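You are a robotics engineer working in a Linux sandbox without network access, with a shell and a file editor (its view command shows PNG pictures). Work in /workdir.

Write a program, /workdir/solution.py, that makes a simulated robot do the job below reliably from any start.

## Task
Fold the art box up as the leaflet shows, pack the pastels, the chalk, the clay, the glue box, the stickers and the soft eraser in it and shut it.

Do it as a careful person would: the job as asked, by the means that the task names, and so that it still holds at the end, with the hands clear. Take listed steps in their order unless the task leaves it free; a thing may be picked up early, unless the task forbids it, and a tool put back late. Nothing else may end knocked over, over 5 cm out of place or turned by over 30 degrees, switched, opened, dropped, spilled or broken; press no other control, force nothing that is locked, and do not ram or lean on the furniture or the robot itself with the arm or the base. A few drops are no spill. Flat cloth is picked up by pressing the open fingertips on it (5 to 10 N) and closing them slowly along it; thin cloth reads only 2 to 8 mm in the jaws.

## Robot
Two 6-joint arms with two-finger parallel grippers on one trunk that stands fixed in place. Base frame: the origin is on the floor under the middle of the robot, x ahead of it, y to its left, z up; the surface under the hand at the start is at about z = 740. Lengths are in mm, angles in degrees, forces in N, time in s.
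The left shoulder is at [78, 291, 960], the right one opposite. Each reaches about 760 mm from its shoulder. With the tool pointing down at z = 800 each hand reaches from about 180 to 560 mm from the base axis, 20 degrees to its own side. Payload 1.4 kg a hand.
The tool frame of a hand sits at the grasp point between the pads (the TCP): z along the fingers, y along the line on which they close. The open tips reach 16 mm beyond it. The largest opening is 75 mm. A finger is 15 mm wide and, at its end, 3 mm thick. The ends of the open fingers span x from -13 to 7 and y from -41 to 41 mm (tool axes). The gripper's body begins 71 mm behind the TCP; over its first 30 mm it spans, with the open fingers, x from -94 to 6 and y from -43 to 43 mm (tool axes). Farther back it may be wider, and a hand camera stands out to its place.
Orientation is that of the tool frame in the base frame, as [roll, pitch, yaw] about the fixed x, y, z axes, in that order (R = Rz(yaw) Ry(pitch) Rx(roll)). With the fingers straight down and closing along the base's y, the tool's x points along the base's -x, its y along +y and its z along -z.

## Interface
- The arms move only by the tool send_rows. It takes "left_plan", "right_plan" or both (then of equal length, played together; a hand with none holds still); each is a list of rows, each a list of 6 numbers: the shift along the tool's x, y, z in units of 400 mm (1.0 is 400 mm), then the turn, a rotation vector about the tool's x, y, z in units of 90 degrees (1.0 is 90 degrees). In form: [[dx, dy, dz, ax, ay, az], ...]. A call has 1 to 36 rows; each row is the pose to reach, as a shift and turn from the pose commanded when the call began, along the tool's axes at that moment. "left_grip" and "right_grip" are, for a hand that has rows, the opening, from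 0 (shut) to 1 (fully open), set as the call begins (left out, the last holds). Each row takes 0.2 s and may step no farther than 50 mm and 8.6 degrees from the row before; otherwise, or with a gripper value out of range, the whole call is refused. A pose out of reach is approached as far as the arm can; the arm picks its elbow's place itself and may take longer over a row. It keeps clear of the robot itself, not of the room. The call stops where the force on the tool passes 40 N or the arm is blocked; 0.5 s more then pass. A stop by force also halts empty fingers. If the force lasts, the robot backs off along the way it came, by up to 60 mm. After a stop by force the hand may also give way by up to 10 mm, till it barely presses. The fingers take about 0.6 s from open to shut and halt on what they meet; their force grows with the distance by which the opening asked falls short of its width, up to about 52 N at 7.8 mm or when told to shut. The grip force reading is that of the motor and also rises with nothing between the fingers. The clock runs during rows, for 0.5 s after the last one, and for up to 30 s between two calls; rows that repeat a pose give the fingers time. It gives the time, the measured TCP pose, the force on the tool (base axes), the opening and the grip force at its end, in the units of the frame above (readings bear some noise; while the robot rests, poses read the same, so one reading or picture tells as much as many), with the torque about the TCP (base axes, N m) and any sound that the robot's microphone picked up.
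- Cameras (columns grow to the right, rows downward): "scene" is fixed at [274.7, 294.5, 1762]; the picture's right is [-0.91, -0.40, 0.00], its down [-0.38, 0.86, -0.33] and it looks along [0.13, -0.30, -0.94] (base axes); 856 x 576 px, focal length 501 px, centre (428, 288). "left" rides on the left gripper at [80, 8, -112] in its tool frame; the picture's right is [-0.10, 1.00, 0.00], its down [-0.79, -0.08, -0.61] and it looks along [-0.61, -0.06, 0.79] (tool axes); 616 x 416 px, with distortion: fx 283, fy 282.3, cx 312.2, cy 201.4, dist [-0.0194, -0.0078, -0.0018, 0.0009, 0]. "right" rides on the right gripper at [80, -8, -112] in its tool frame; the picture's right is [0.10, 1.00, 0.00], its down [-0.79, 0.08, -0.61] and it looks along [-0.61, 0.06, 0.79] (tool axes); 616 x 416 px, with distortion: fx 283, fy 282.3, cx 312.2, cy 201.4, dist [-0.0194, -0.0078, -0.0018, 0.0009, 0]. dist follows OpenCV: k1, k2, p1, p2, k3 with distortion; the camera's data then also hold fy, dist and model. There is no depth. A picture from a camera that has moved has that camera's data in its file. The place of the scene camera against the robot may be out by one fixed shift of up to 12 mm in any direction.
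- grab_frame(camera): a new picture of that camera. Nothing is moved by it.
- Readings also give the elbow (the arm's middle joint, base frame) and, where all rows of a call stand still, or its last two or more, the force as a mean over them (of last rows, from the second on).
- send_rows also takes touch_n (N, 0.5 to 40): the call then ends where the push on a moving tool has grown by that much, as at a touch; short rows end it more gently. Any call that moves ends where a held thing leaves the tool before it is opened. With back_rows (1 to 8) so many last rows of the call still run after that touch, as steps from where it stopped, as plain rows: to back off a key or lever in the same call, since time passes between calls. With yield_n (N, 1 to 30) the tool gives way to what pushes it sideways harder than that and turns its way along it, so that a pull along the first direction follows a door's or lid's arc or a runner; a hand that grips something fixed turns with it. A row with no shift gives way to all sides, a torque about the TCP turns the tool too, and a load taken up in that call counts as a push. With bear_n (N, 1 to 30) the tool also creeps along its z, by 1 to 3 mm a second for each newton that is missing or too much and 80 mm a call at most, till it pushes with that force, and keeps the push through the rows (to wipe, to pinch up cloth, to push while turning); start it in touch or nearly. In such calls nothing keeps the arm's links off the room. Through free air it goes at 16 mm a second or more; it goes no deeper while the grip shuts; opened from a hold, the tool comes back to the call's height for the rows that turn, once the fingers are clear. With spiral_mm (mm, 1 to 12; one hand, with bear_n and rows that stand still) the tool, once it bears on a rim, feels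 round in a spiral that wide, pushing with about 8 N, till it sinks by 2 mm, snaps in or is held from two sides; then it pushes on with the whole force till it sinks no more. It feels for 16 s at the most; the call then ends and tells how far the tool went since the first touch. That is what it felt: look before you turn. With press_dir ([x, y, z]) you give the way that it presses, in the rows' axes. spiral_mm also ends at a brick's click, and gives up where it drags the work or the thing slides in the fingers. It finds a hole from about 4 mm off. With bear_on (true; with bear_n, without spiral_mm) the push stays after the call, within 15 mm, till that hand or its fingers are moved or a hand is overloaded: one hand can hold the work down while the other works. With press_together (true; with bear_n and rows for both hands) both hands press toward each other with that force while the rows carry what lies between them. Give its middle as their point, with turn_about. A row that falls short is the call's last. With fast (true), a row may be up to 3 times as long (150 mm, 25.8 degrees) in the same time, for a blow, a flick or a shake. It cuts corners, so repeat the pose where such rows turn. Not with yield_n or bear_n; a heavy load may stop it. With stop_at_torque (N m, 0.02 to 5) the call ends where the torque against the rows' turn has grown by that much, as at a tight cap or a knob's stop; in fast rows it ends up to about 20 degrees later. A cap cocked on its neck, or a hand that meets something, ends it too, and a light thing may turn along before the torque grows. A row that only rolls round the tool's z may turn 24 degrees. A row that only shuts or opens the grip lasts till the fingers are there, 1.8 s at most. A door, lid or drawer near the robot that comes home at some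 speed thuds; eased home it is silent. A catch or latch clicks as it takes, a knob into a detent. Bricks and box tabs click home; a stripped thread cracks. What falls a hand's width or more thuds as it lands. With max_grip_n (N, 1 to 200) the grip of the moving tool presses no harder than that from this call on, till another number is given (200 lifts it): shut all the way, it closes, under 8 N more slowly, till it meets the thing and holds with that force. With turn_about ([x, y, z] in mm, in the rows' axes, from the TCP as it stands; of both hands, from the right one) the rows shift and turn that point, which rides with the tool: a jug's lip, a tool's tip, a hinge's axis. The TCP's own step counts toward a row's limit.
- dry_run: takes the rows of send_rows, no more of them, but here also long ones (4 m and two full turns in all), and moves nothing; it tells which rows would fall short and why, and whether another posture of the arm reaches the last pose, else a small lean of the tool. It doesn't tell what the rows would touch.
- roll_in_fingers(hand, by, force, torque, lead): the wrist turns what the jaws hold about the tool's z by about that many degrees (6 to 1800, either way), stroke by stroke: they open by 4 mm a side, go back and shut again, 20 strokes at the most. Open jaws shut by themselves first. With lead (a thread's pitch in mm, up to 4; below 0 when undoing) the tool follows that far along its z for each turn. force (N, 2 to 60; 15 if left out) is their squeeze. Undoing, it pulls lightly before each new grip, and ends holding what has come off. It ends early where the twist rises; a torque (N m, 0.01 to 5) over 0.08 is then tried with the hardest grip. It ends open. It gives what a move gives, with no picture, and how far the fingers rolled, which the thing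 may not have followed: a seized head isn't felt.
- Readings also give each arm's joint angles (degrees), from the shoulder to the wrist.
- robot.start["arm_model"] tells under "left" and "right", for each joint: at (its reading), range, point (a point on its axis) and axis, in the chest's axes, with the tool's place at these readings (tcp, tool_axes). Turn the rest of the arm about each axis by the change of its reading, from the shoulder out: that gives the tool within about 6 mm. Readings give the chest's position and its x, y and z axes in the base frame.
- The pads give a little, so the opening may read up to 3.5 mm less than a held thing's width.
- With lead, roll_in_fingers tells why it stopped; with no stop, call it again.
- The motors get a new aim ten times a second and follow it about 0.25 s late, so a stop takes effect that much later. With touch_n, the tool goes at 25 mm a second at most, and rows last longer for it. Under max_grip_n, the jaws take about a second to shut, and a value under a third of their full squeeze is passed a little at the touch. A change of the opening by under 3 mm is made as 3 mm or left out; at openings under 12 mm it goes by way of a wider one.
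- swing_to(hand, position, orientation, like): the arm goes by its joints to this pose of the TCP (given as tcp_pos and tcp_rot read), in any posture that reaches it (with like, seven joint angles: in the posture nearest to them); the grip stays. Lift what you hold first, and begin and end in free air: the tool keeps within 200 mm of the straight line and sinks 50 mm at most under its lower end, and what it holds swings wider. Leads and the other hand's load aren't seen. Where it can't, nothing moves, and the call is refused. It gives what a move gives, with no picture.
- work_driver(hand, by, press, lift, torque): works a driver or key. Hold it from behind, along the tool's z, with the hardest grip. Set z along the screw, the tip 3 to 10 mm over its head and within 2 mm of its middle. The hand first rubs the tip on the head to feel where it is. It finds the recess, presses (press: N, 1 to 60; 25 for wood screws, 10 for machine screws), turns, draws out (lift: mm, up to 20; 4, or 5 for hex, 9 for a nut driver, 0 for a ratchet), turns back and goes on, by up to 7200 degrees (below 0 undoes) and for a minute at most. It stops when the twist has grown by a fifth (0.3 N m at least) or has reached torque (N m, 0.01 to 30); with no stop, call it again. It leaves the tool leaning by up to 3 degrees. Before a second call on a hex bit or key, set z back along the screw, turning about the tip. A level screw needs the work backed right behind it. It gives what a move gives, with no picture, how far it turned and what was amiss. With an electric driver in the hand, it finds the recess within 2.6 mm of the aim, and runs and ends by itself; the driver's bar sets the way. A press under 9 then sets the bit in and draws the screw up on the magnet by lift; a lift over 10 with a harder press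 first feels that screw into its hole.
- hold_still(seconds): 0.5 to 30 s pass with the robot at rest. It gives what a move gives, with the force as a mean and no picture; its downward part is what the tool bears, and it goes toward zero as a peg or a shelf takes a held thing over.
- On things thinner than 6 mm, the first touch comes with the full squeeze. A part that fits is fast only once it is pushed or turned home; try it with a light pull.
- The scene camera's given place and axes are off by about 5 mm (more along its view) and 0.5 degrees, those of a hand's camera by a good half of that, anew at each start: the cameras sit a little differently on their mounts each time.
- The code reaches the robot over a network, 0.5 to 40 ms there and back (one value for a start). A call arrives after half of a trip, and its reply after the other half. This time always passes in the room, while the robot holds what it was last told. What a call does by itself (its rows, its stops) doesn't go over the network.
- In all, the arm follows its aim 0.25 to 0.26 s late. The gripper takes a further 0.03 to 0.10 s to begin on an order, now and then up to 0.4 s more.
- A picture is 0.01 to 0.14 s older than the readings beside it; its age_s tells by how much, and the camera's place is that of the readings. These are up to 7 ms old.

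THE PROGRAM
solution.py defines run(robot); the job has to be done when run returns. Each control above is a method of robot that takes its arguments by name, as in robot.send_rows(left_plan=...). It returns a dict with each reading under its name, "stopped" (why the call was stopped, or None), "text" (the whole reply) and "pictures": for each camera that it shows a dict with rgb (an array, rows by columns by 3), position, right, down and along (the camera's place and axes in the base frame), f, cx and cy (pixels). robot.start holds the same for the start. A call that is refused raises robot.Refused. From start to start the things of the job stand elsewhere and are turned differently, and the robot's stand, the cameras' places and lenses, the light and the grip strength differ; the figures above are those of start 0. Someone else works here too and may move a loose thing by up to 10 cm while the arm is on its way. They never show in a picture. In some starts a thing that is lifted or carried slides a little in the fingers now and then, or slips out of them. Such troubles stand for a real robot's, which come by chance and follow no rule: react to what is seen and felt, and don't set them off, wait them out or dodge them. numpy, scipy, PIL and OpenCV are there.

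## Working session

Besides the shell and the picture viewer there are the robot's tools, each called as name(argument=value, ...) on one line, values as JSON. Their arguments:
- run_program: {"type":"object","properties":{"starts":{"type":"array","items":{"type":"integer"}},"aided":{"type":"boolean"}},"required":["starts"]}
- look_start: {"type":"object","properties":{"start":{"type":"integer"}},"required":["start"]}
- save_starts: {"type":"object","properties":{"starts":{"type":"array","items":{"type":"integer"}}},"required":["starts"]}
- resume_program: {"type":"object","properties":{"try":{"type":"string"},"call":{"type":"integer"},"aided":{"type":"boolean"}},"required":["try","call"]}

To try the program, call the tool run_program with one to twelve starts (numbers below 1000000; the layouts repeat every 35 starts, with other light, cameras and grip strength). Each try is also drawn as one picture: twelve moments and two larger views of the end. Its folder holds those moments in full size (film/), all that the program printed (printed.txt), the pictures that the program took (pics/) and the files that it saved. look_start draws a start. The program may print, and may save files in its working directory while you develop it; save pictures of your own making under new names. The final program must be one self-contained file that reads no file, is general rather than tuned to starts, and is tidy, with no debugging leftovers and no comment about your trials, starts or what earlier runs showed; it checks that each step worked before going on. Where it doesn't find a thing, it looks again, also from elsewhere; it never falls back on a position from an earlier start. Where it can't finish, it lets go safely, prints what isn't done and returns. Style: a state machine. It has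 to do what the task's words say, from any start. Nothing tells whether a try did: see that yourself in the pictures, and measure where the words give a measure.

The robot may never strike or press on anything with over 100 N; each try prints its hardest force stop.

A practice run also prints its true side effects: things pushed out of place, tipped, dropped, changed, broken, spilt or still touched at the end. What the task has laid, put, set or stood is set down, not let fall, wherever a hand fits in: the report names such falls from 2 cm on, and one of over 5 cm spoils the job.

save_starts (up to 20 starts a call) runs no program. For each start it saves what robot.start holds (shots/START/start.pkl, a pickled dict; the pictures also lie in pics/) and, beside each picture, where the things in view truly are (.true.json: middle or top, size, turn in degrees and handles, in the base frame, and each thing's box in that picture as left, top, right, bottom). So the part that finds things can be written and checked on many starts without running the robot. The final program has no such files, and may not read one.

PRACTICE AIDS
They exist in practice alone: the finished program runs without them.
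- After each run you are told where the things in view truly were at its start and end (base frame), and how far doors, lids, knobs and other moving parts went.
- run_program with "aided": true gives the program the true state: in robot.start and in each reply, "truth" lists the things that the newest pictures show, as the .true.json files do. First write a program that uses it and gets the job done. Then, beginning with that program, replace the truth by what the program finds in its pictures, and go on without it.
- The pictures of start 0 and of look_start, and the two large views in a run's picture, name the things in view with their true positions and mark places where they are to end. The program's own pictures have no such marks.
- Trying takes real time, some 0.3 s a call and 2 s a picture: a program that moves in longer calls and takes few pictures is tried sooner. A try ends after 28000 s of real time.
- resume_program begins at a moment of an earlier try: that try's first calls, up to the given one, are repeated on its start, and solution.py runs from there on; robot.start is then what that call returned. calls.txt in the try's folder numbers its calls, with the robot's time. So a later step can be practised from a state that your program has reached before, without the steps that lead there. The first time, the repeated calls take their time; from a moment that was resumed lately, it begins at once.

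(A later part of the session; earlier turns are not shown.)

View /tmp/a.png

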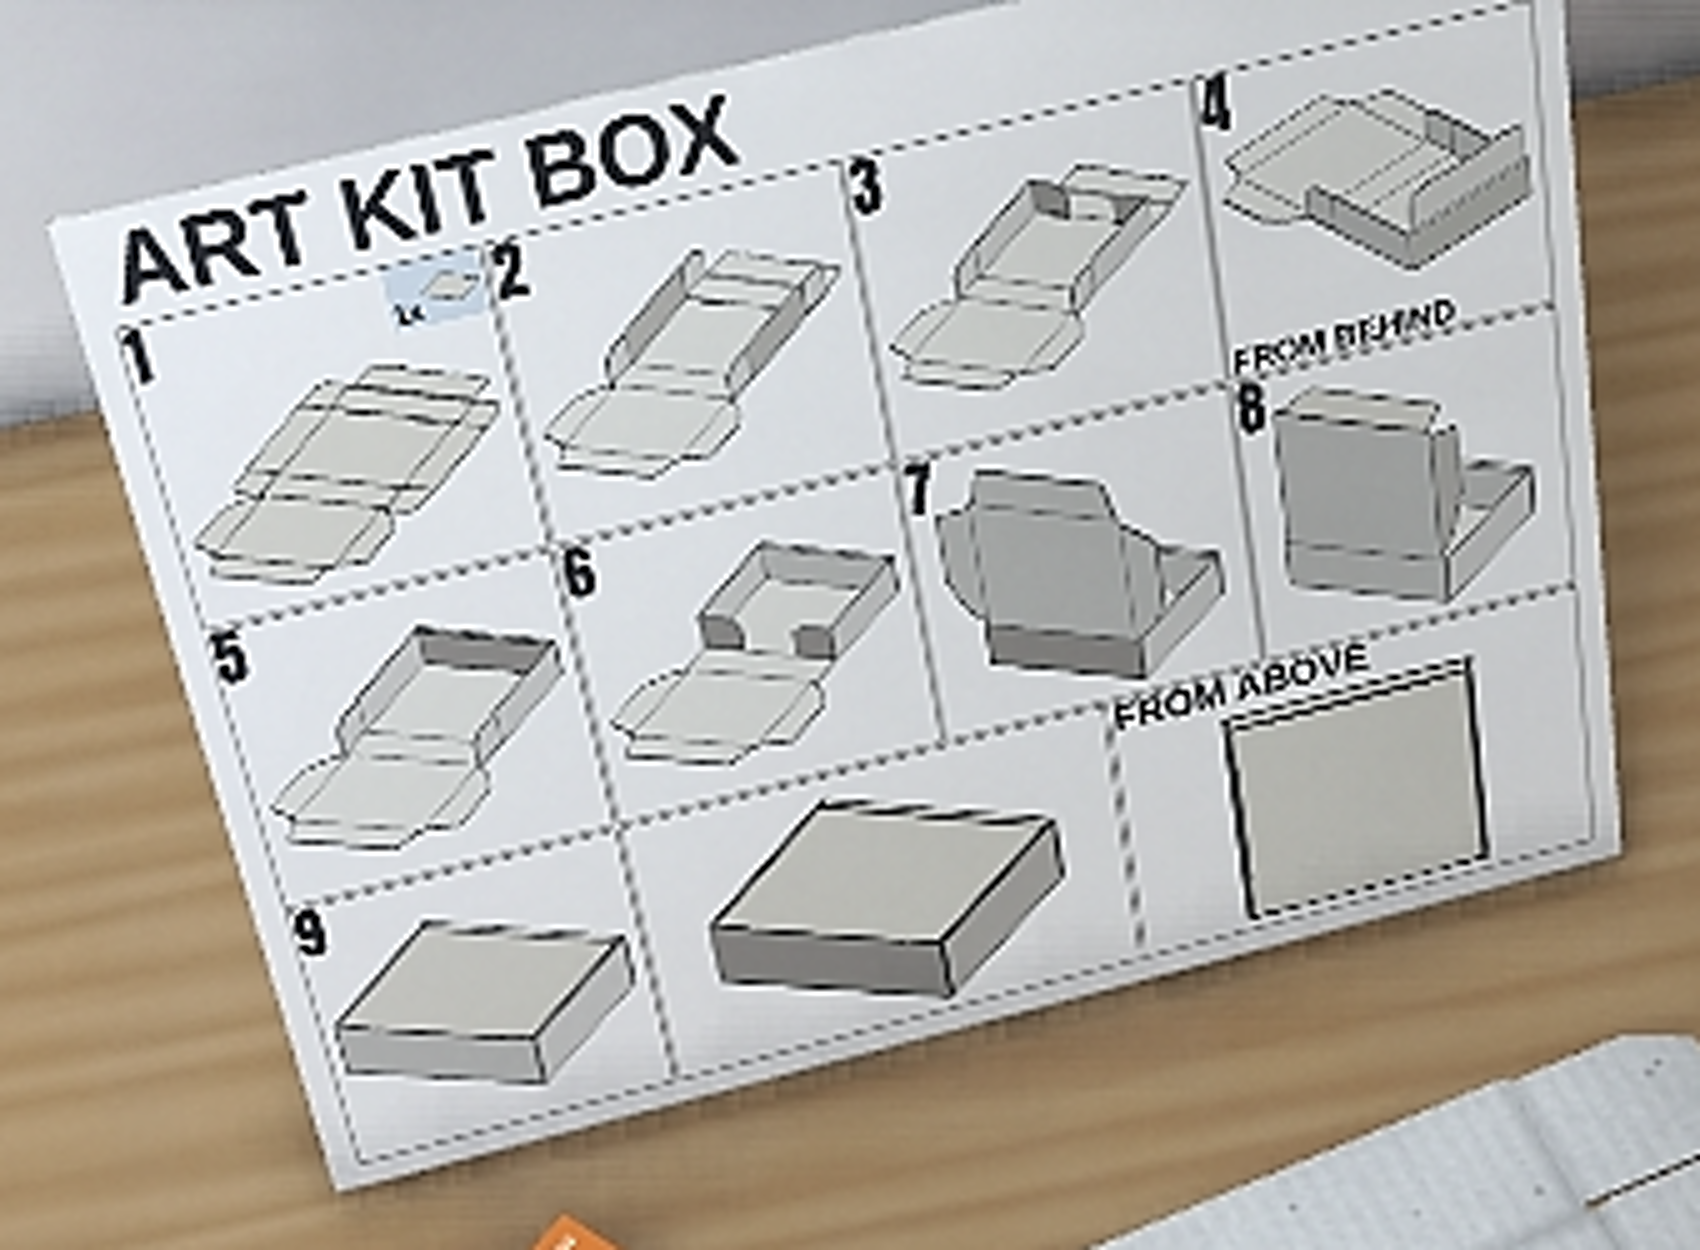

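View /tmp/b.png

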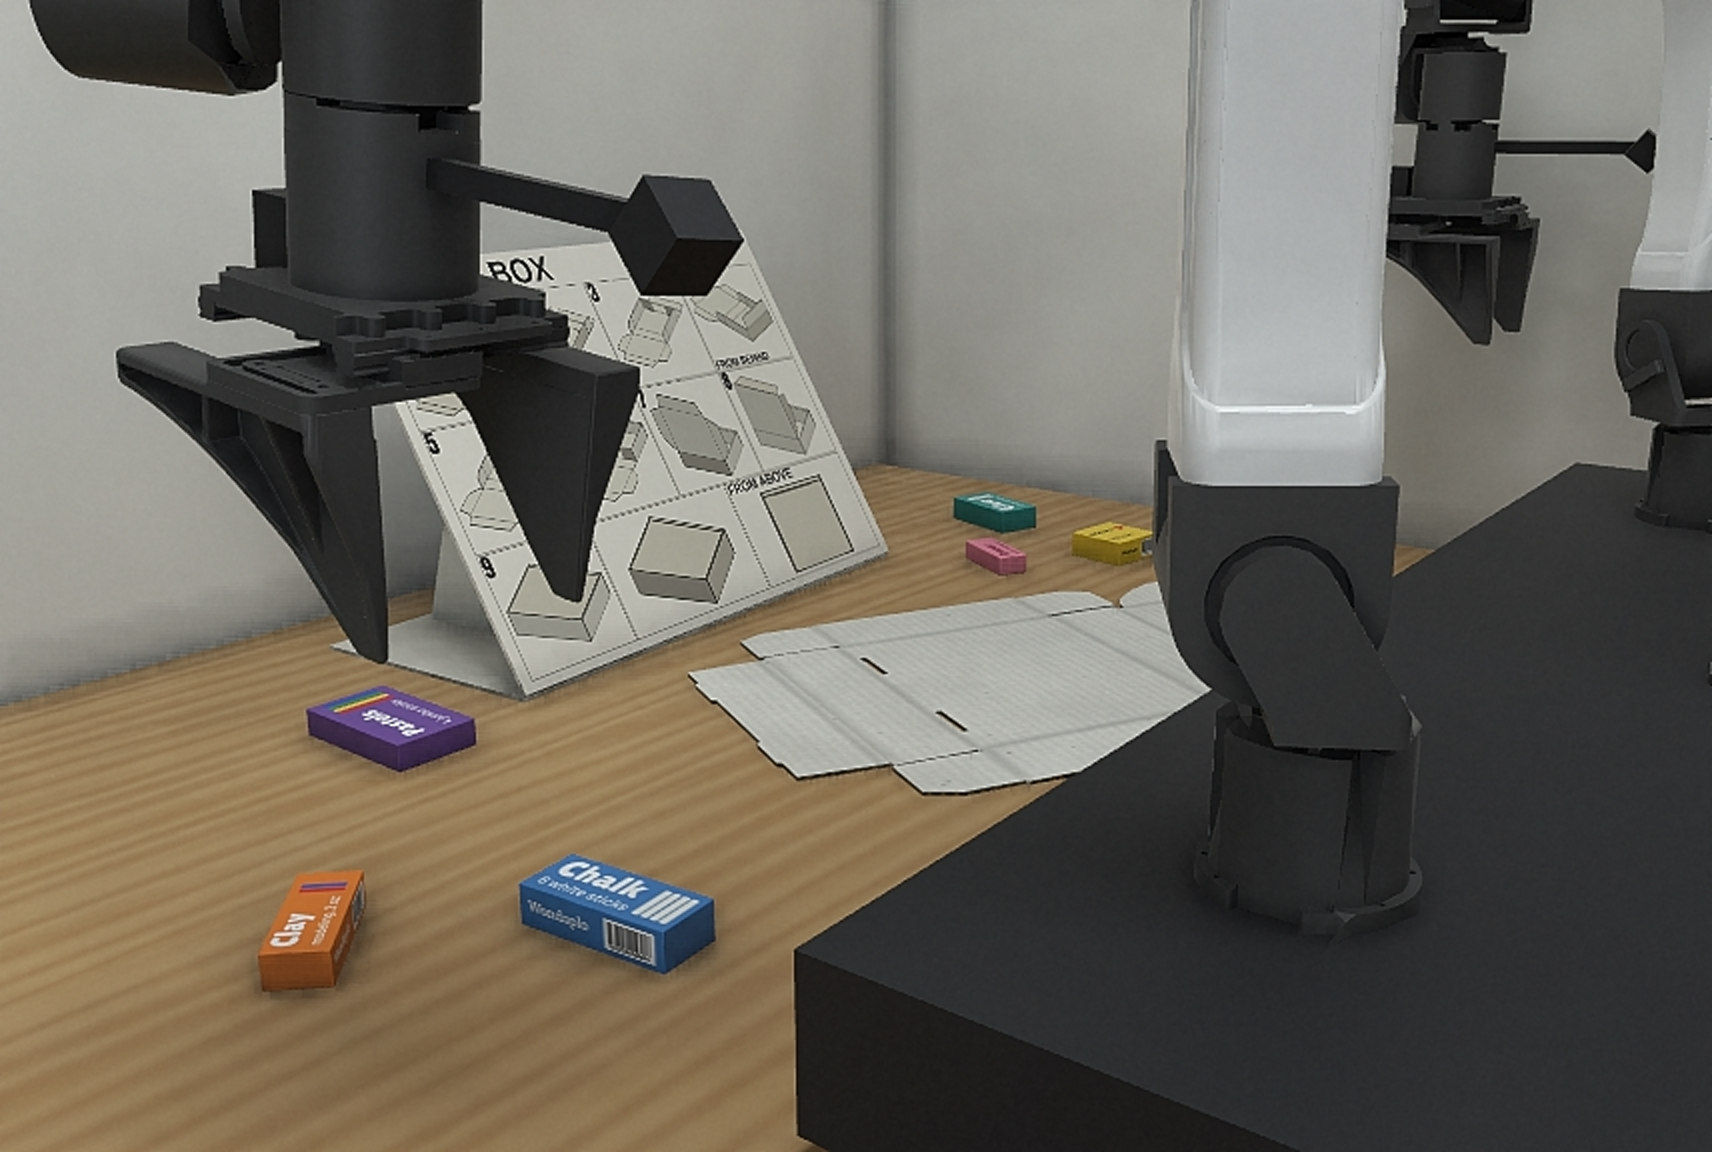

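```bash
cd /workdir; python3 -c "
import json,pickle,numpy as np,collections
acc=collections.defaultdict(list)
for s in range(35):
  T={}
  for c in ['scene','left','right']:
    for x in json.load(open(f'shots/{s}/pics/000_{c}.true.json'))['things']: T[x['name']]=x
  b=T['art box']
  a=np.radians(b['yaw']); R=np.array([[np.cos(a),-np.sin(a),0],[np.sin(a),np.cos(a),0],[0,0,1]])
  c=np.array(b['centre'])
  for n,x in T.items():
    if n.startswith('art box') and 'pivot' in x:
        h=x.get('handles',[x['centre']])[0]
        acc[n].append(np.r_[R.T@(x['centre']-c),R.T@(x['pivot']-c),R.T@x['axis'],R.T@(h-c),x['now'],x['shut_open']])
    elif n=='art box inside': acc[n].append(np.r_[R.T@(x['top']-c),x['size']])
    elif n!='art box' and 'size' in x: acc[n].append(np.r_[x['size'],x['centre'][2]])
np.set_printoptions(precision=1,suppress=True,linewidth=200)
for n,v in sorted(acc.items()):
    v=np.array(v); print(n,len(v),'\n   ',v.mean(0),'   sd',v.std(0).max().round(1))
"

```

```text
art box back wall 25 
    [  0.  113.2   0.    0.1  86.6   0.    1.    0.    0.    0.  113.2   0.    0.   90.    0. ]    sd 0.7
art box front wall 31 
    [   0.1 -113.3    0.     0.1  -86.6    0.    -1.    -0.     0.     0.1 -113.3    0.     0.    90.     0. ]    sd 0.7
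art box inner wall 28 
    [   0.3 -172.5    0.     0.2 -146.5    0.    -1.    -0.     0.     0.3 -190.7    0.     0.    90.     0. ]    sd 1.0
art box inside 35 
    [  0.    1.6   2.  176.  136. ]    sd 0.5
art box left back ear 29 
    [-128.1  112.3    0.  -128.8   83.     0.     1.     0.     0.  -117.6  135.1    0.     0.    90.     0. ]    sd 0.8
art box left front ear 33 
    [-127.9 -112.7    0.  -128.6  -83.4    0.    -1.    -0.     0.  -117.3 -135.4    0.     0.    90.     0. ]    sd 0.7
art box left lid wing 16 
    [-117.6  224.5    0.   -97.   221.2    0.    -0.     1.     0.  -134.1  237.     0.     0.    90.     0. ]    sd 1.2
art box left side 30 
    [-128.1   -0.1    0.  -101.4   -0.1    0.    -0.     1.     0.  -128.1   -0.1    0.     0.    90.     0. ]    sd 0.6
art box lid 11 
    [  0.3 221.3   0.    0.2 139.7   0.    1.   -0.    0.    0.3 221.3   0.    0.   90.    0. ]    sd 1.1
art box lid flap 13 
    [ -0.3 324.9   0.   -0.3 302.8   0.    1.    0.    0.   -0.4 339.8   0.    0.   90.    0. ]    sd 1.7
art box right back ear 2 
    [128.4 112.5   0.  128.9  83.4   0.    1.   -0.    0.  124.2 135.5   0.    0.   90.    0. ]    sd 0.8
art box right front ear 18 
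    [ 128.2 -112.6    0.   128.8  -83.2    0.    -1.    -0.     0.   123.8 -135.2    0.     0.    90.     0. ]    sd 1.0
art box right lid wing 7 
    [117.6 225.1   0.   97.2 221.6   0.   -0.   -1.    0.  134.2 237.3   0.    0.   90.    0. ]    sd 1.4
art box right side 4 
    [128.2  -0.2   0.  101.5  -0.4   0.   -0.   -1.    0.  128.2  -0.2   0.    0.   90.    0. ]    sd 0.4
art box wall top 29 
    [   0.2 -143.2    0.     0.1 -139.7    0.    -1.    -0.     0.     0.2 -143.2    0.     0.    90.     0. ]    sd 0.8
chalk 35 
    [ 85.  36.  21. 750.]    sd 0.0
clay 35 
    [ 75.  30.  18. 749.]    sd 0.0
glue box 35 
    [ 72.  40.  20. 750.]    sd 0.0
pastels 35 
    [ 92.  54.  17. 748.]    sd 0.0
soft eraser 35 
    [ 60.  26.  16. 748.]    sd 0.0
stickers 35 
    [ 50.  50.  20. 750.]    sd 0.0
```

```bash
cd /workdir; cat > lib0.py <<'EOF'
import numpy as np
from scipy.spatial.transform import Rotation as Rot
def rpy(a): return Rot.from_euler('xyz',a,degrees=True).as_matrix()
def torpy(R): return Rot.from_matrix(R).as_euler('xyz',degrees=True)
EOF
cat > solution.py <<'EOF'
import numpy as np, time, os, sys
def run(robot):
    print(os.getcwd(), os.listdir('.'), sys.path[:3], __file__)
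    try:
        import lib0; print('import ok')
    except Exception as e: print('no import',e)
    print([m for m in dir(robot) if not m.startswith('_')])
    print(robot.start.keys())
    t=time.time()
    r=robot.send_rows(left_plan=[[0,0,0.05*i/4,0,0,0] for i in range(1,5)],left_grip=0.0)
    print('dt',time.time()-t, r.keys(), list(r['pictures'].keys())); print(r['text'])
    t=time.time()
    r=robot.send_rows(left_plan=[[0,0,0,0,0,0]]*3)
    print('dt',time.time()-t, list(r['pictures'].keys())); print(r['text'])
    t=time.time()
    r=robot.grab_frame(camera='left')
    print('dt',time.time()-t, r.keys(), list(r['pictures'].keys())); print(r['text'])
    t=time.time()
    r=robot.dry_run(left_plan=[[-1,0,0,0,0,0]])
    print('dt',time.time()-t, r.keys()); print(r['text'])
    t=time.time()
    r=robot.swing_to(hand='left',position=[400,150,900],orientation=[180,0,180])
    print('dt',time.time()-t, r.keys()); print(r['text'])
    t=time.time()
    r=robot.hold_still(seconds=5)
    print('dt',time.time()-t, r.keys()); print(r['text'])
    t=time.time()
    r=robot.send_rows(left_plan=[[0,0,i*5/400,0,0,0] for i in range(1,36)],touch_n=4)
    print('dt',time.time()-t, list(r['pictures'].keys())); print(r['text'])
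    t=time.time()
    r=robot.send_rows(left_plan=[[0,0,0,0,0,0]]*3)
    print('dt',time.time()-t, list(r['pictures'].keys())); print(r['text'])
    r=robot.grab_frame(camera='scene')
    print(r.get('truth'))
EOF
```

```text
(no output)
```

run_program(starts=[25], aided=true)

```text
start 25: the program ran to its end; ended at 17 s after 9 calls; force stops 0; side effects: art box lid is still touched; picture: runs/003_start25/film.png
truly, at the start (base frame, mm): art box middle [461.0, -111.0, 741.0], turned 0.0 degrees; pastels middle [312.0, 308.0, 748.0], turned 93.0 degrees; art box inside top [461.0, -110.0, 743.0], turned 0.0 degrees; chalk middle [594.0, 296.0, 750.0], turned -97.0 degrees; clay middle [423.0, 337.0, 749.0], turned -167.0 degrees; glue box middle [413.0, -396.0, 750.0], turned 1.0 degrees; stickers middle [310.0, -307.0, 750.0], turned -9.0 degrees; soft eraser middle [554.0, -418.0, 748.0], turned -25.0 degrees; art box left front ear middle [332.0, -223.0, 741.0], turned to -0.0 degrees (shut 90.0, open 0.0); art box left side middle [333.0, -110.0, 741.0], turned to 0.0 degrees (shut 90.0, open 0.0); art box front wall middle [460.0, -225.0, 741.0], turned to -0.0 degrees (shut 90.0, open 0.0); art box wall top middle [460.0, -255.0, 741.0], turned to -0.0 degrees (shut 90.0, open 0.0); art box inner wall middle [460.0, -284.0, 741.0], turned to -0.0 degrees (shut 90.0, open 0.0); art box left back ear middle [334.0, 2.0, 741.0], turned to 0.0 degrees (shut 90.0, open 0.0); art box back wall middle [462.0, 2.0, 741.0], turned to -0.0 degrees (shut 90.0, open 0.0); art box right front ear middle [588.0, -225.0, 741.0], turned to -0.0 degrees (shut 90.0, open 0.0)
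truly, at the end (base frame, mm): art box middle [461.0, -111.0, 742.0], turned 0.0 degrees; pastels middle [312.0, 308.0, 748.0], turned 93.0 degrees; art box inside top [461.0, -110.0, 743.0], turned 0.0 degrees; chalk middle [594.0, 296.0, 750.0], turned -97.0 degrees; clay middle [423.0, 337.0, 749.0], turned -167.0 degrees; glue box middle [413.0, -396.0, 750.0], turned 1.0 degrees; stickers middle [310.0, -307.0, 750.0], turned -9.0 degrees; soft eraser middle [554.0, -418.0, 748.0], turned -25.0 degrees; art box left lid wing middle [345.0, 114.0, 742.0], turned to 0.0 degrees (shut 90.0, open 0.0); art box lid middle [463.0, 110.0, 741.0], turned to 0.0 degrees (shut 90.0, open 0.0); art box lid flap middle [464.0, 213.0, 742.0], turned to 0.0 degrees (shut 90.0, open 0.0); art box back wall middle [462.0, 2.0, 742.0], turned to -0.0 degrees (shut 90.0, open 0.0); art box left back ear middle [334.0, 2.0, 742.0], turned to 0.0 degrees (shut 90.0, open 0.0); art box right lid wing middle [580.0, 112.0, 741.0], turned to 0.0 degrees (shut 90.0, open 0.0); art box left front ear middle [332.0, -223.0, 742.0], turned to 0.0 degrees (shut 90.0, open 0.0); art box left side middle [333.0, -110.0, 742.0], turned to 0.0 degrees (shut 90.0, open 0.0)
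truly, parts that move: art box left front ear turns from 90 (shut) to 0 (open) degrees: -0 at the start, -0 to -0 on the way, 0 at the end; art box left side turns from 90 (shut) to 0 (open) degrees: 0 at the start, 0 to 0 on the way, 0 at the end; art box front wall turns from 90 (shut) to 0 (open) degrees: -0 at the start, -0 to -0 on the way, -0 at the end; art box wall top turns from 90 (shut) to 0 (open) degrees: -0 at the start, -0 to -0 on the way, -0 at the end; art box inner wall turns from 90 (shut) to 0 (open) degrees: -0 at the start, -0 to -0 on the way, -0 at the end; art box left back ear turns from 90 (shut) to 0 (open) degrees: 0 at the start, 0 to 0 on the way, 0 at the end; art box back wall turns from 90 (shut) to 0 (open) degrees: -0 at the start, -0 to -0 on the way, -0 at the end; art box right front ear turns from 90 (shut) to 0 (open) degrees: -0 at the start, -0 to -0 on the way, -0 at the end
8.0, 748.0], 'size': [92.0, 54.0, 17.0], 'yaw': 93.0, 'tilt': 0, 'foot_top_z': [740.0, 757.0]}, {'name': 'art box inside', 'top': [461.0, -110.0, 743.0], 'size': [176.0, 136.0], 'yaw': 0.0}, {'name': 'chalk', 'centre': [594.0, 296.0, 750.0], 'size': [85.0, 36.0, 21.0], 'yaw': -97.0, 'tilt': 0, 'foot_top_z': [740.0, 761.0]}, {'name': 'clay', 'centre': [423.0, 337.0, 749.0], 'size': [75.0, 30.0, 18.0], 'yaw': -167.0, 'tilt': 0, 'foot_top_z': [740.0, 758.0]}, {'name': 'glue box', 'centre': [413.0, -396.0, 750.0], 'size': [72.0, 40.0, 20.0], 'yaw': 1.0, 'tilt': 0, 'foot_top_z': [740.0, 760.0]}, {'name': 'stickers', 'centre': [310.0, -307.0, 750.0], 'size': [50.0, 50.0, 20.0], 'yaw': -9.0, 'tilt': 0, 'foot_top_z': [740.0, 760.0]}, {'name': 'soft eraser', 'centre': [554.0, -418.0, 748.0], 'size': [60.0, 26.0, 16.0], 'yaw': -25.0, 'tilt': 0, 'foot_top_z': [740.0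, 756.0]}, {'name': 'art box left lid wing', 'centre': [345.0, 114.0, 742.0], 'handles': [[329.0, 127.0, 742.0]], 'moves': 'turns', 'axis': [0.01, 1.0, 0.0], 'pivot': [366.0, 111.0, 741.0], 'now': 0.0, 'shut_open': [90.0, 0.0]}, {'name': 'art box lid', 'centre': [463.0, 110.0, 741.0], 'moves': 'turns', 'axis': [1.0, -0.01, 0.0], 'pivot': [462.0, 28.0, 741.0], 'now': 0.0, 'shut_open': [90.0, 0.0]}, {'name': 'art box lid flap', 'centre': [464.0, 213.0, 742.0], 'handles': [[464.0, 228.0, 742.0]], 'moves': 'turns', 'axis': [1.0, -0.01, 0.0], 'pivot': [464.0, 191.0, 741.0], 'now': 0.0, 'shut_open': [90.0, 0.0]}, {'name': 'art box back wall', 'centre': [462.0, 2.0, 742.0], 'moves': 'turns', 'axis': [1.0, -0.01, 0.0], 'pivot': [462.0, -25.0, 742.0], 'now': -0.0, 'shut_open': [90.0, 0.0]}, {'name': 'art box left back ear', 'centre': [334.0, 2.0, 742.0], 'handles': [[345.0, 25.0, 742.0]], 'moves': 'turns', 'axis': [1.0, -0.01, 0.0], 'pivot': [333.0, -27.0, 742.0], 'now': 0.0, 'shut_open': [90.0, 0.0]}, {'name': 'art box right lid wing', 'centre': [580.0, 112.0, 741.0], 'handles': [[597.0, 125.0, 741.0]], 'moves': 'turns', 'axis': [-0.01, -1.0, 0.0], 'pivot': [560.0, 109.0, 741.0], 'now': 0.0, 'shut_open': [90.0, 0.0]}, {'name': 'art box left front ear', 'centre': [332.0, -223.0, 742.0], 'handles': [[343.0, -246.0, 741.0]], 'moves': 'turns', 'axis': [-1.0, 0.01, 0.0], 'pivot': [332.0, -194.0, 742.0], 'now': 0.0, 'shut_open': [90.0, 0.0]}, {'name': 'art box left side', 'centre': [333.0, -110.0, 742.0], 'moves': 'turns', 'axis': [0.01, 1.0, 0.0], 'pivot': [360.0, -111.0, 742.0], 'now': 0.0, 'shut_open': [90.0, 0.0]}]
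```

```bash
cd /workdir; ls -R runs/003_start25 | head -40; cat runs/003_start25/calls.txt | cut -c1-200; head -c 7500 runs/003_start25/printed.txt | grep -v -E '^(right_|chest|left_elbow)' | cut -c1-600
```

```text
runs/003_start25:
calls.txt
film
film.png
pics
printed.txt
solution.py

runs/003_start25/film:
00_0s.png
01_0s.png
02_9s.png
03_9s.png
04_9s.png
05_16s.png
06_16s.png
07_17s.png
08_17s.png
09_17s.png
10_17s.png
11_17s.png

runs/003_start25/pics:
000_left.json
000_left.png
000_right.json
000_right.png
000_scene.json
000_scene.png
003_left.json
003_left.png
011_scene.json
011_scene.png
1 1.4 s send_rows
2 2.5 s send_rows
3 2.5 s grab_frame
4 2.6 s dry_run
5 3.9 s swing_to
6 9.4 s hold_still
7 16.1 s send_rows
8 17.2 s send_rows
9 17.2 s grab_frame
no import No module named 'lib0'
['Refused', 'start']
dict_keys(['stopped', 'text', 'time_s', 'left_tcp_pos', 'left_tcp_rot', 'left_wrist_force', 'left_wrist_torque', 'left_grip_width', 'left_grasp_force', 'left_joint angles', 'left_elbow', 'right_tcp_pos', 'right_tcp_rot', 'right_wrist_force', 'right_wrist_torque', 'right_grip_width', 'right_grasp_force', 'right_joint angles', 'right_elbow', 'chest position', 'chest axes', 'truth', 'pictures', 'arm_model'])
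dt 0.8624846935272217 dict_keys(['stopped', 'text', 'time_s', 'left_tcp_pos', 'left_tcp_rot', 'left_wrist_force', 'left_wrist_torque', 'left_grip_width', 'left_grasp_force', 'left_joint angles', 'left_elbow', 'right_tcp_pos', 'right_tcp_rot', 'right_wrist_force', 'right_wrist_torque', 'right_grip_width', 'right_grasp_force', 'right_joint angles', 'right_elbow', "left joints allow a turn about the tool's z of", 'chest position', 'chest axes', 'truth', 'pictures']) []
time_s: 1.4
left_tcp_pos: [277.0, 438.8, 975.5]
left_tcp_rot: [179.0, -0.2, -179.9]
left_wrist_force: [0.8, 0.8, -0.2]
left_wrist_torque: [0.0, -0.02, -0.02]
left_grip_width: 0.0
left_grasp_force: 44.2
left_joint angles: [-27.5, 4.9, 0.0, 100.6, 74.3, 90.9, -27.4]
left joints allow a turn about the tool's z of: [90.0, -150.0]
dt 0.6448535919189453 []
time_s: 2.5
left_tcp_pos: [277.2, 438.8, 975.3]
left_tcp_rot: [179.0, -0.1, -179.9]
left_wrist_force: [0.4, 0.3, 0.0]
left_mean force: [0.67, 0.12, 0.38]
left_wrist_torque: [-0.02, 0.01, 0.01]
left_grip_width: 0.0
left_grasp_force: 43.7
left_joint angles: [-27.5, 4.9, 0.0, 100.6, 74.2, 90.9, -27.4]
left joints allow a turn about the tool's z of: [90.0, -150.0]
dt 0.441237211227417 dict_keys(['stopped', 'text', 'taken', 'truth', 'pictures']) ['left']
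taken
dt 0.09026670455932617 dict_keys(['stopped', 'text', 'left hand would fall short', 'truth', 'pictures'])
left hand would fall short: row 1 (row 1: joint 4 at its end (1 is at the shoulder); short by 243.0 mm and 0.0 degrees; no clear posture reaches the last pose from here)
dt 0.7854430675506592 dict_keys(['stopped', 'text', 'time_s', 'left_tcp_pos', 'left_tcp_rot', 'left_wrist_force', 'left_wrist_torque', 'left_grip_width', 'left_grasp_force', 'left_joint angles', 'left_elbow', 'right_tcp_pos', 'right_tcp_rot', 'right_wrist_force', 'right_wrist_torque', 'right_grip_width', 'right_grasp_force', 'right_joint angles', 'right_elbow', 'chest position', 'chest axes', 'truth', 'pictures'])
time_s: 3.9
left_tcp_pos: [399.9, 146.8, 901.1]
left_tcp_rot: [-179.7, 0.6, 179.7]
left_wrist_force: [-1.9, 0.2, -0.3]
left_wrist_torque: [-0.02, -0.01, -0.04]
left_grip_width: 0.0
left_grasp_force: 44.6
left_joint angles: [21.7, 32.4, 0.0, 80.7, 66.2, 89.9, 21.4]
dt 2.8893015384674072 dict_keys(['stopped', 'text', 'time_s', 'left_tcp_pos', 'left_tcp_rot', 'left_wrist_force', 'left_mean force', 'left_wrist_torque', 'left_grip_width', 'left_grasp_force', 'left_joint angles', 'left_elbow', 'right_tcp_pos', 'right_tcp_rot', 'right_wrist_force', 'right_mean force', 'right_wrist_torque', 'right_grip_width', 'right_grasp_force', 'right_joint angles', 'right_elbow', 'chest position', 'chest axes', 'truth', 'pictures'])
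time_s: 9.4
left_tcp_pos: [399.7, 147.1, 901.6]
left_tcp_rot: [-179.7, 0.4, 179.7]
left_wrist_force: [-0.6, 0.7, 0.4]
left_mean force: [-1.08, 0.26, -0.14]
left_wrist_torque: [0.02, 0.0, 0.01]
left_grip_width: 0.0
left_grasp_force: 45.0
left_joint angles: [21.7, 32.5, 0.0, 80.5, 66.5, 89.9, 21.4]
dt 4.307400941848755 []
time_s: 16.1
left_tcp_pos: [400.9, 148.5, 759.1]
left_tcp_rot: [-179.8, 0.1, 179.9]
left_wrist_force: [0.8, -0.8, 0.8]
left_wrist_torque: [-0.03, -0.01, 0.0]
left_grip_width: 0.0
left_grasp_force: 44.7
left_joint angles: [21.4, 45.2, 0.0, 94.0, 40.6, 89.8, 21.4]
left joints allow a turn about the tool's z of: [140.0, -100.0]
stopped in row 31 (left hand): the force on the tool changed by as much as was asked; the commanded pose now lies on the row's line, as far along as the tool got
dt 1.456146240234375 []
time_s: 17.2
left_tcp_pos: [401.0, 149.0, 759.1]
left_tcp_rot: [-179.7, 0.3, -180.0]
left_wrist_force: [0.7, -0.8, 0.5]
left_mean force: [1.02, -0.82, 0.72]
left_wrist_torque: [0.01, -0.02, 0.01]
left_grip_width: 0.0
left_grasp_force: 44.2
left_joint angles: [21.4, 45.1, 0.0, 94.3, 40.3, 89.8, 21.3]
left joints allow a turn about the tool's z of: [140.0, -100.0]
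[{'name': 'art box', 'centre': [461.0, -111.0, 742.0], 'size': [203.0, 173.0, 3.0], 'yaw': 0.0, 'tilt': 0, 'foot_top_z': [740.0, 743.0]}, {'name': 'pastels', 'centre': [312.0, 308.0, 748.0], 'size': [92.0, 54.0, 17.0], 'yaw': 9
```

View /workdir/runs/003_start25/film.png

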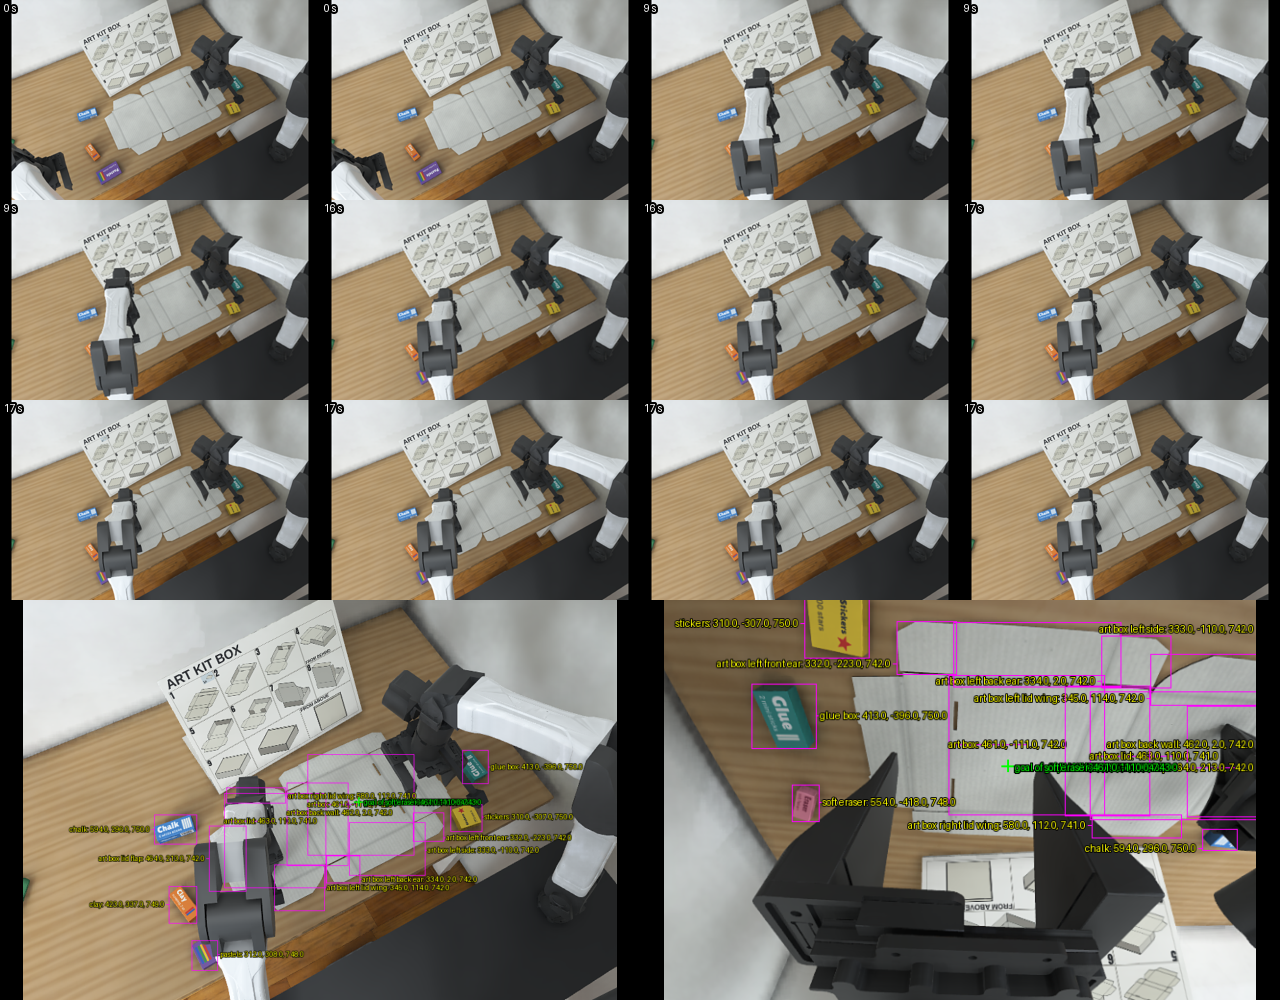

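```bash
mkdir -p /workdir/dev; cd /workdir; rm lib0.py; cat > dev/base.py <<'EOF'
import numpy as np, pickle, time, cv2
from scipy.spatial.transform import Rotation as Rot
np.set_printoptions(precision=1,suppress=True,linewidth=200)
def unit(v):
    v=np.asarray(v,float); return v/np.linalg.norm(v)
def rotv(v): return cv2.Rodrigues(np.asarray(v,float))[0]
def logR(R): return Rot.from_matrix(R).as_rotvec()
def rot(axis,deg): return rotv(unit(axis)*np.radians(deg))
def pose(p=(0,0,0),R=None):
    T=np.eye(4); T[:3,3]=p
    if R is not None: T[:3,:3]=R
    return T
def inv(T):
    return pose(-T[:3,:3].T@T[:3,3],T[:3,:3].T)
def app(T,P): return np.asarray(P,float)@T[:3,:3].T+T[:3,3]
def rpy(a): return Rot.from_euler('xyz',a,degrees=True).as_matrix()
def torpy(R): return Rot.from_matrix(R).as_euler('xyz',degrees=True)
def blend(A,B,s):
    return pose(A[:3,3]+s*(B[:3,3]-A[:3,3]),A[:3,:3]@rotv(s*logR(A[:3,:3].T@B[:3,:3])))
def gap(A,B): return np.linalg.norm(A[:3,3]-B[:3,3]),np.degrees(np.linalg.norm(logR(A[:3,:3].T@B[:3,:3])))
def aim(z,x):
    z=unit(z); x=unit(np.asarray(x,float)-z*np.dot(x,z)); return np.c_[x,np.cross(z,x),z]
J=[0,1,3,4,5,6]
class Kin:
    def __init__(s,start,side):
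        m=start['arm_model'][side]
        C=pose(start['chest position'],np.array(start['chest axes']).T)
        s.q0=np.array(m['at'])[J]; s.lim=np.array(m['range'])[J]
        s.pts=app(C,np.array(m['point'])[J]); s.ax=np.array([unit(C[:3,:3]@np.array(m['axis'][j])) for j in J])
        s.T0=pose(start[side+'_tcp_pos'],rpy(start[side+'_tcp_rot']))
    def frames(s,q):
        T=np.eye(4); out=[]
        for p,a,d in zip(s.pts,s.ax,np.radians(q-s.q0)):
            R=rotv(a*d); T=T@pose(p-R@p,R); out.append(T)
        return out
    def fk(s,q): return s.frames(q)[-1]@s.T0
    def jac(s,q):
        F=s.frames(q); T=F[-1]@s.T0
        P=np.array([app(f,p) for f,p in zip(F,s.pts)]); A=np.array([f[:3,:3]@a for f,a in zip(F,s.ax)])
        return T,np.vstack([np.cross(A,T[:3,3]-P).T,A.T]),P,A
    def ik(s,G,q=None,it=40):
        q=np.array(s.q0 if q is None else q,float)
        w=np.array([1,1,1,200,200,200.])
        for _ in range(it):
            T,Jm,_,_=s.jac(q)
            e=np.r_[G[:3,3]-T[:3,3],logR(G[:3,:3]@T[:3,:3].T)]*w
            if np.linalg.norm(e)<0.02: break
            A=Jm*w[:,None]
            d=np.degrees(np.linalg.solve(A.T@A+25*np.eye(6),A.T@e))
            d*=min(1,25/np.abs(d).max())
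            q=np.clip(q+d,s.lim[:,0],s.lim[:,1])
        return q,np.linalg.norm(e)
def campose(p): return pose(p['position'],np.c_[p['right'],p['down'],p['along']])
def project(p,Pc):
    x=Pc[...,0]/Pc[...,2]; y=Pc[...,1]/Pc[...,2]
    if 'dist' in p:
        k1,k2,p1,p2,k3=p['dist']; r=np.minimum(x*x+y*y,3); g=1+r*(k1+r*(k2+r*k3))
        x,y=x*g+2*p1*x*y+p2*(r+2*x*x),y*g+p1*(r+2*y*y)+2*p2*x*y
    return np.stack([p['f']*x+p['cx'],p.get('fy',p['f'])*y+p['cy']],-1)
EOF
cat > dev/e1.py <<'EOF'
from base import *
def run(robot):
    st=robot.start; rec=[]
    rng=np.random.default_rng(0)
    b=[t for t in st['truth'] if t['name']=='art box'][0]
    B=pose(b['centre'],rot([0,0,1],b['yaw']))
    for side,sg in (('left',1),('right',-1)):
        K=Kin(st,side); other='right' if side=='left' else 'left'
        robot.swing_to(hand=other,position=[250,-sg*380,1000],orientation=[180,0,180])
        n=0
        while n<24:
            tgt=app(B,[rng.uniform(-100,100),rng.uniform(-130,200),0])
            z=unit([rng.uniform(-.6,.5),rng.uniform(-.6,.6),-1]); a=rng.uniform(-2,2)
            R=aim(z,[-np.cos(a),-np.sin(a),0])
            look=R@unit([-0.45,0,0.89]); cam=tgt-look*rng.uniform(200,330)
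            T=pose(cam-R@[80,0,-112],R)
            if T[2,3]<810 or T[0,3]>560 or sg*T[1,3]<-130: continue
            q,e=K.ik(T)
            if e>1: continue
            try: r=robot.swing_to(hand=side,position=list(T[:3,3]),orientation=list(torpy(R)))
            except robot.Refused as ex: print(ex); continue
            r=robot.send_rows(**{side+'_plan':[[0]*6]*2,side+'_grip':[1,0.5,0.0][n%3]})
            g=robot.grab_frame(camera=side)
            r=dict(r); r['pic']=dict(g['pictures'][side]); r['truth']=g['truth']; r['cmd']=T; r['side']=side; r.pop('pictures')
            rec.append(r); n+=1
    s=dict(st); s['pictures']={k:dict(v) for k,v in st['pictures'].items()}
    pickle.dump((s,rec),open('rec.pkl','wb'))
EOF
cat > solution.py <<'EOF'
import sys; sys.path.insert(0,'/workdir/dev')
from e1 import run
EOF
```

```text
(no output)
```

run_program(starts=[25], aided=true)

```text
start 25: the program ran to its end; ended at 125 s after 146 calls; force stops 0; side effects: none; picture: runs/004_start25/film.png
truly, at the start (base frame, mm): art box middle [461.0, -111.0, 741.0], turned 0.0 degrees; pastels middle [312.0, 308.0, 748.0], turned 93.0 degrees; art box inside top [461.0, -110.0, 743.0], turned 0.0 degrees; chalk middle [594.0, 296.0, 750.0], turned -97.0 degrees; clay middle [423.0, 337.0, 749.0], turned -167.0 degrees; glue box middle [413.0, -396.0, 750.0], turned 1.0 degrees; stickers middle [310.0, -307.0, 750.0], turned -9.0 degrees; soft eraser middle [554.0, -418.0, 748.0], turned -25.0 degrees; art box left front ear middle [332.0, -223.0, 741.0], turned to -0.0 degrees (shut 90.0, open 0.0); art box left side middle [333.0, -110.0, 741.0], turned to 0.0 degrees (shut 90.0, open 0.0); art box front wall middle [460.0, -225.0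, 741.0], turned to -0.0 degrees (shut 90.0, open 0.0); art box wall top middle [460.0, -255.0, 741.0], turned to -0.0 degrees (shut 90.0, open 0.0); art box inner wall middle [460.0, -284.0, 741.0], turned to -0.0 degrees (shut 90.0, open 0.0); art box left back ear middle [334.0, 2.0, 741.0], turned to 0.0 degrees (shut 90.0, open 0.0); art box back wall middle [462.0, 2.0, 741.0], turned to -0.0 degrees (shut 90.0, open 0.0); art box right front ear middle [588.0, -225.0, 741.0], turned to -0.0 degrees (shut 90.0, open 0.0)
truly, at the end (base frame, mm): art box middle [461.0, -111.0, 741.0], turned 0.0 degrees; pastels middle [312.0, 308.0, 748.0], turned 93.0 degrees; art box inside top [461.0, -110.0, 743.0], turned 0.0 degrees; chalk middle [594.0, 296.0, 750.0], turned -97.0 degrees; clay middle [423.0, 337.0, 749.0], turned -167.0 degrees; glue box middle [413.0, -396.0, 750.0], turned 1.0 degrees; stickers middle [310.0, -307.0, 750.0], turned -9.0 degrees; soft eraser middle [554.0, -418.0, 748.0], turned -25.0 degrees; art box left front ear middle [332.0, -223.0, 741.0], turned to -0.0 degrees (shut 90.0, open 0.0); art box left side middle [333.0, -110.0, 741.0], turned to 0.0 degrees (shut 90.0, open 0.0); art box front wall middle [460.0, -225.0, 741.0], turned to -0.0 degrees (shut 90.0, open 0.0); art box wall top middle [460.0, -255.0, 741.0], turned to -0.0 degrees (shut 90.0, open 0.0); art box inner wall middle [460.0, -284.0, 741.0], turned to -0.0 degrees (shut 90.0, open 0.0); art box left back ear middle [334.0, 2.0, 741.0], turned to 0.0 degrees (shut 90.0, open 0.0); art box right front ear middle [588.0, -225.0, 741.0], turned to -0.0 degrees (shut 90.0, open 0.0); art box back wall middle [462.0, 2.0, 741.0], turned to -0.0 degrees (shut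 90.0, open 0.0)
truly, parts that move: art box left front ear turns from 90 (shut) to 0 (open) degrees: -0 at the start, -0 to -0 on the way, -0 at the end; art box left side turns from 90 (shut) to 0 (open) degrees: 0 at the start, 0 to 0 on the way, 0 at the end; art box front wall turns from 90 (shut) to 0 (open) degrees: -0 at the start, -0 to -0 on the way, -0 at the end; art box wall top turns from 90 (shut) to 0 (open) degrees: -0 at the start, -0 to -0 on the way, -0 at the end; art box inner wall turns from 90 (shut) to 0 (open) degrees: -0 at the start, -0 to -0 on the way, -0 at the end; art box left back ear turns from 90 (shut) to 0 (open) degrees: 0 at the start, 0 to 0 on the way, 0 at the end; art box back wall turns from 90 (shut) to 0 (open) degrees: -0 at the start, -0 to -0 on the way, -0 at the end; art box right front ear turns from 90 (shut) to 0 (open) degrees: -0 at the start, -0 to -0 on the way, -0 at the end
```

```bash
cd /workdir/dev; cat > t1.py <<'EOF'
from base import *
st,rec=pickle.load(open('../runs/004_start25/rec.pkl','rb'))
Ks={s:Kin(st,s) for s in ('left','right')}
ims=[]
for i,r in enumerate(rec):
    s=r['side']; T=pose(r[s+'_tcp_pos'],rpy(r[s+'_tcp_rot'])); q=np.array(r[s+'_joint angles'])[J]
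    F=Ks[s].fk(q); qc,_=Ks[s].ik(r['cmd'],q)
    C=inv(T)@campose(r['pic'])
    if i%4==0: print(i,s,'fk',np.round(gap(F,T),2),'meas-cmd',T[:3,3]-r['cmd'][:3,3],np.round(q-qc,2),C[:3,3],r[s+'_grip_width'])
    im=r['pic']['rgb'][:,:,::-1].copy(); cv2.putText(im,str(i),(5,30),0,1,(0,0,255),2); ims.append(im)
cv2.imwrite('/tmp/a.png',np.vstack([np.hstack(ims[i:i+3]) for i in (0,3,24)]))
EOF
python3 t1.py
```

```text
0 left fk [0.2 0. ] meas-cmd [ 0.8 -2.7  3.4] [ 0.1 -0.4 -0.1 -0.2 -0.2  0. ] [  81.8    7.5 -111. ] 75.0
4 left fk [0.5 0.1] meas-cmd [ 0.7 -2.3  2.4] [ 0.  -0.1 -0.5  0.1 -0.2 -0.1] [  81.2    6.4 -111.1] 37.0
8 left fk [0.9 0.2] meas-cmd [ 0.4  0.7 -2.4] [ 0.   0.4 -0.3  0.2  0.1 -0. ] [  81.9    7.2 -110.4] 0.0
12 left fk [0.2 0.1] meas-cmd [-0.8 -0.5  0.8] [ 0.1 -0.  -0.3  0.4  0.2 -0.1] [  81.6    7.7 -110.2] 75.0
16 left fk [0.1 0.1] meas-cmd [3.  1.8 2.6] [-0.3  0.  -0.7  0.3  0.2 -0.3] [  80.5    6.8 -110.4] 38.1
20 left fk [0.9 0.2] meas-cmd [-0.7 -0.6  1.3] [ 0.3 -0.2 -0.1  0.1  0.3 -0. ] [  82.2    7.4 -110.6] 0.0
24 right fk [0.6 0.1] meas-cmd [-1.5  3.   1.5] [ 0.3 -0.7  0.4 -0.4 -0.4 -0.2] [  80.8   -7.1 -112. ] 75.0
28 right fk [0.4 0.1] meas-cmd [-0.4  0.1 -2.9] [ 0.   0.3  0.1 -0.2  0.1  0.1] [  80.5   -8.9 -112. ] 38.1
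32 right fk [0.2 0.1] meas-cmd [ 0.9 -0.7  2.5] [-0.1  0.3 -1.3  0.7  0.1  0.1] [  80.3   -7.  -111.9] 0.0
36 right fk [0.6 0.1] meas-cmd [-0.   0.4  0.5] [-0.  -0.1  0.  -0.2  0.  -0.2] [  80.5   -8.2 -111.8] 74.9
40 right fk [0.5 0.1] meas-cmd [ 0.8 -0.  -0.1] [ 0.1  0.3 -0.3  0.3  0.1 -0. ] [  80.9   -7.8 -112.1] 38.1
44 right fk [0.5 0.1] meas-cmd [ 0.3 -1.4 -3. ] [-0.   0.5 -0.4  0.5  0.4 -0.1] [  80.5   -8.6 -112.3] 0.0
```

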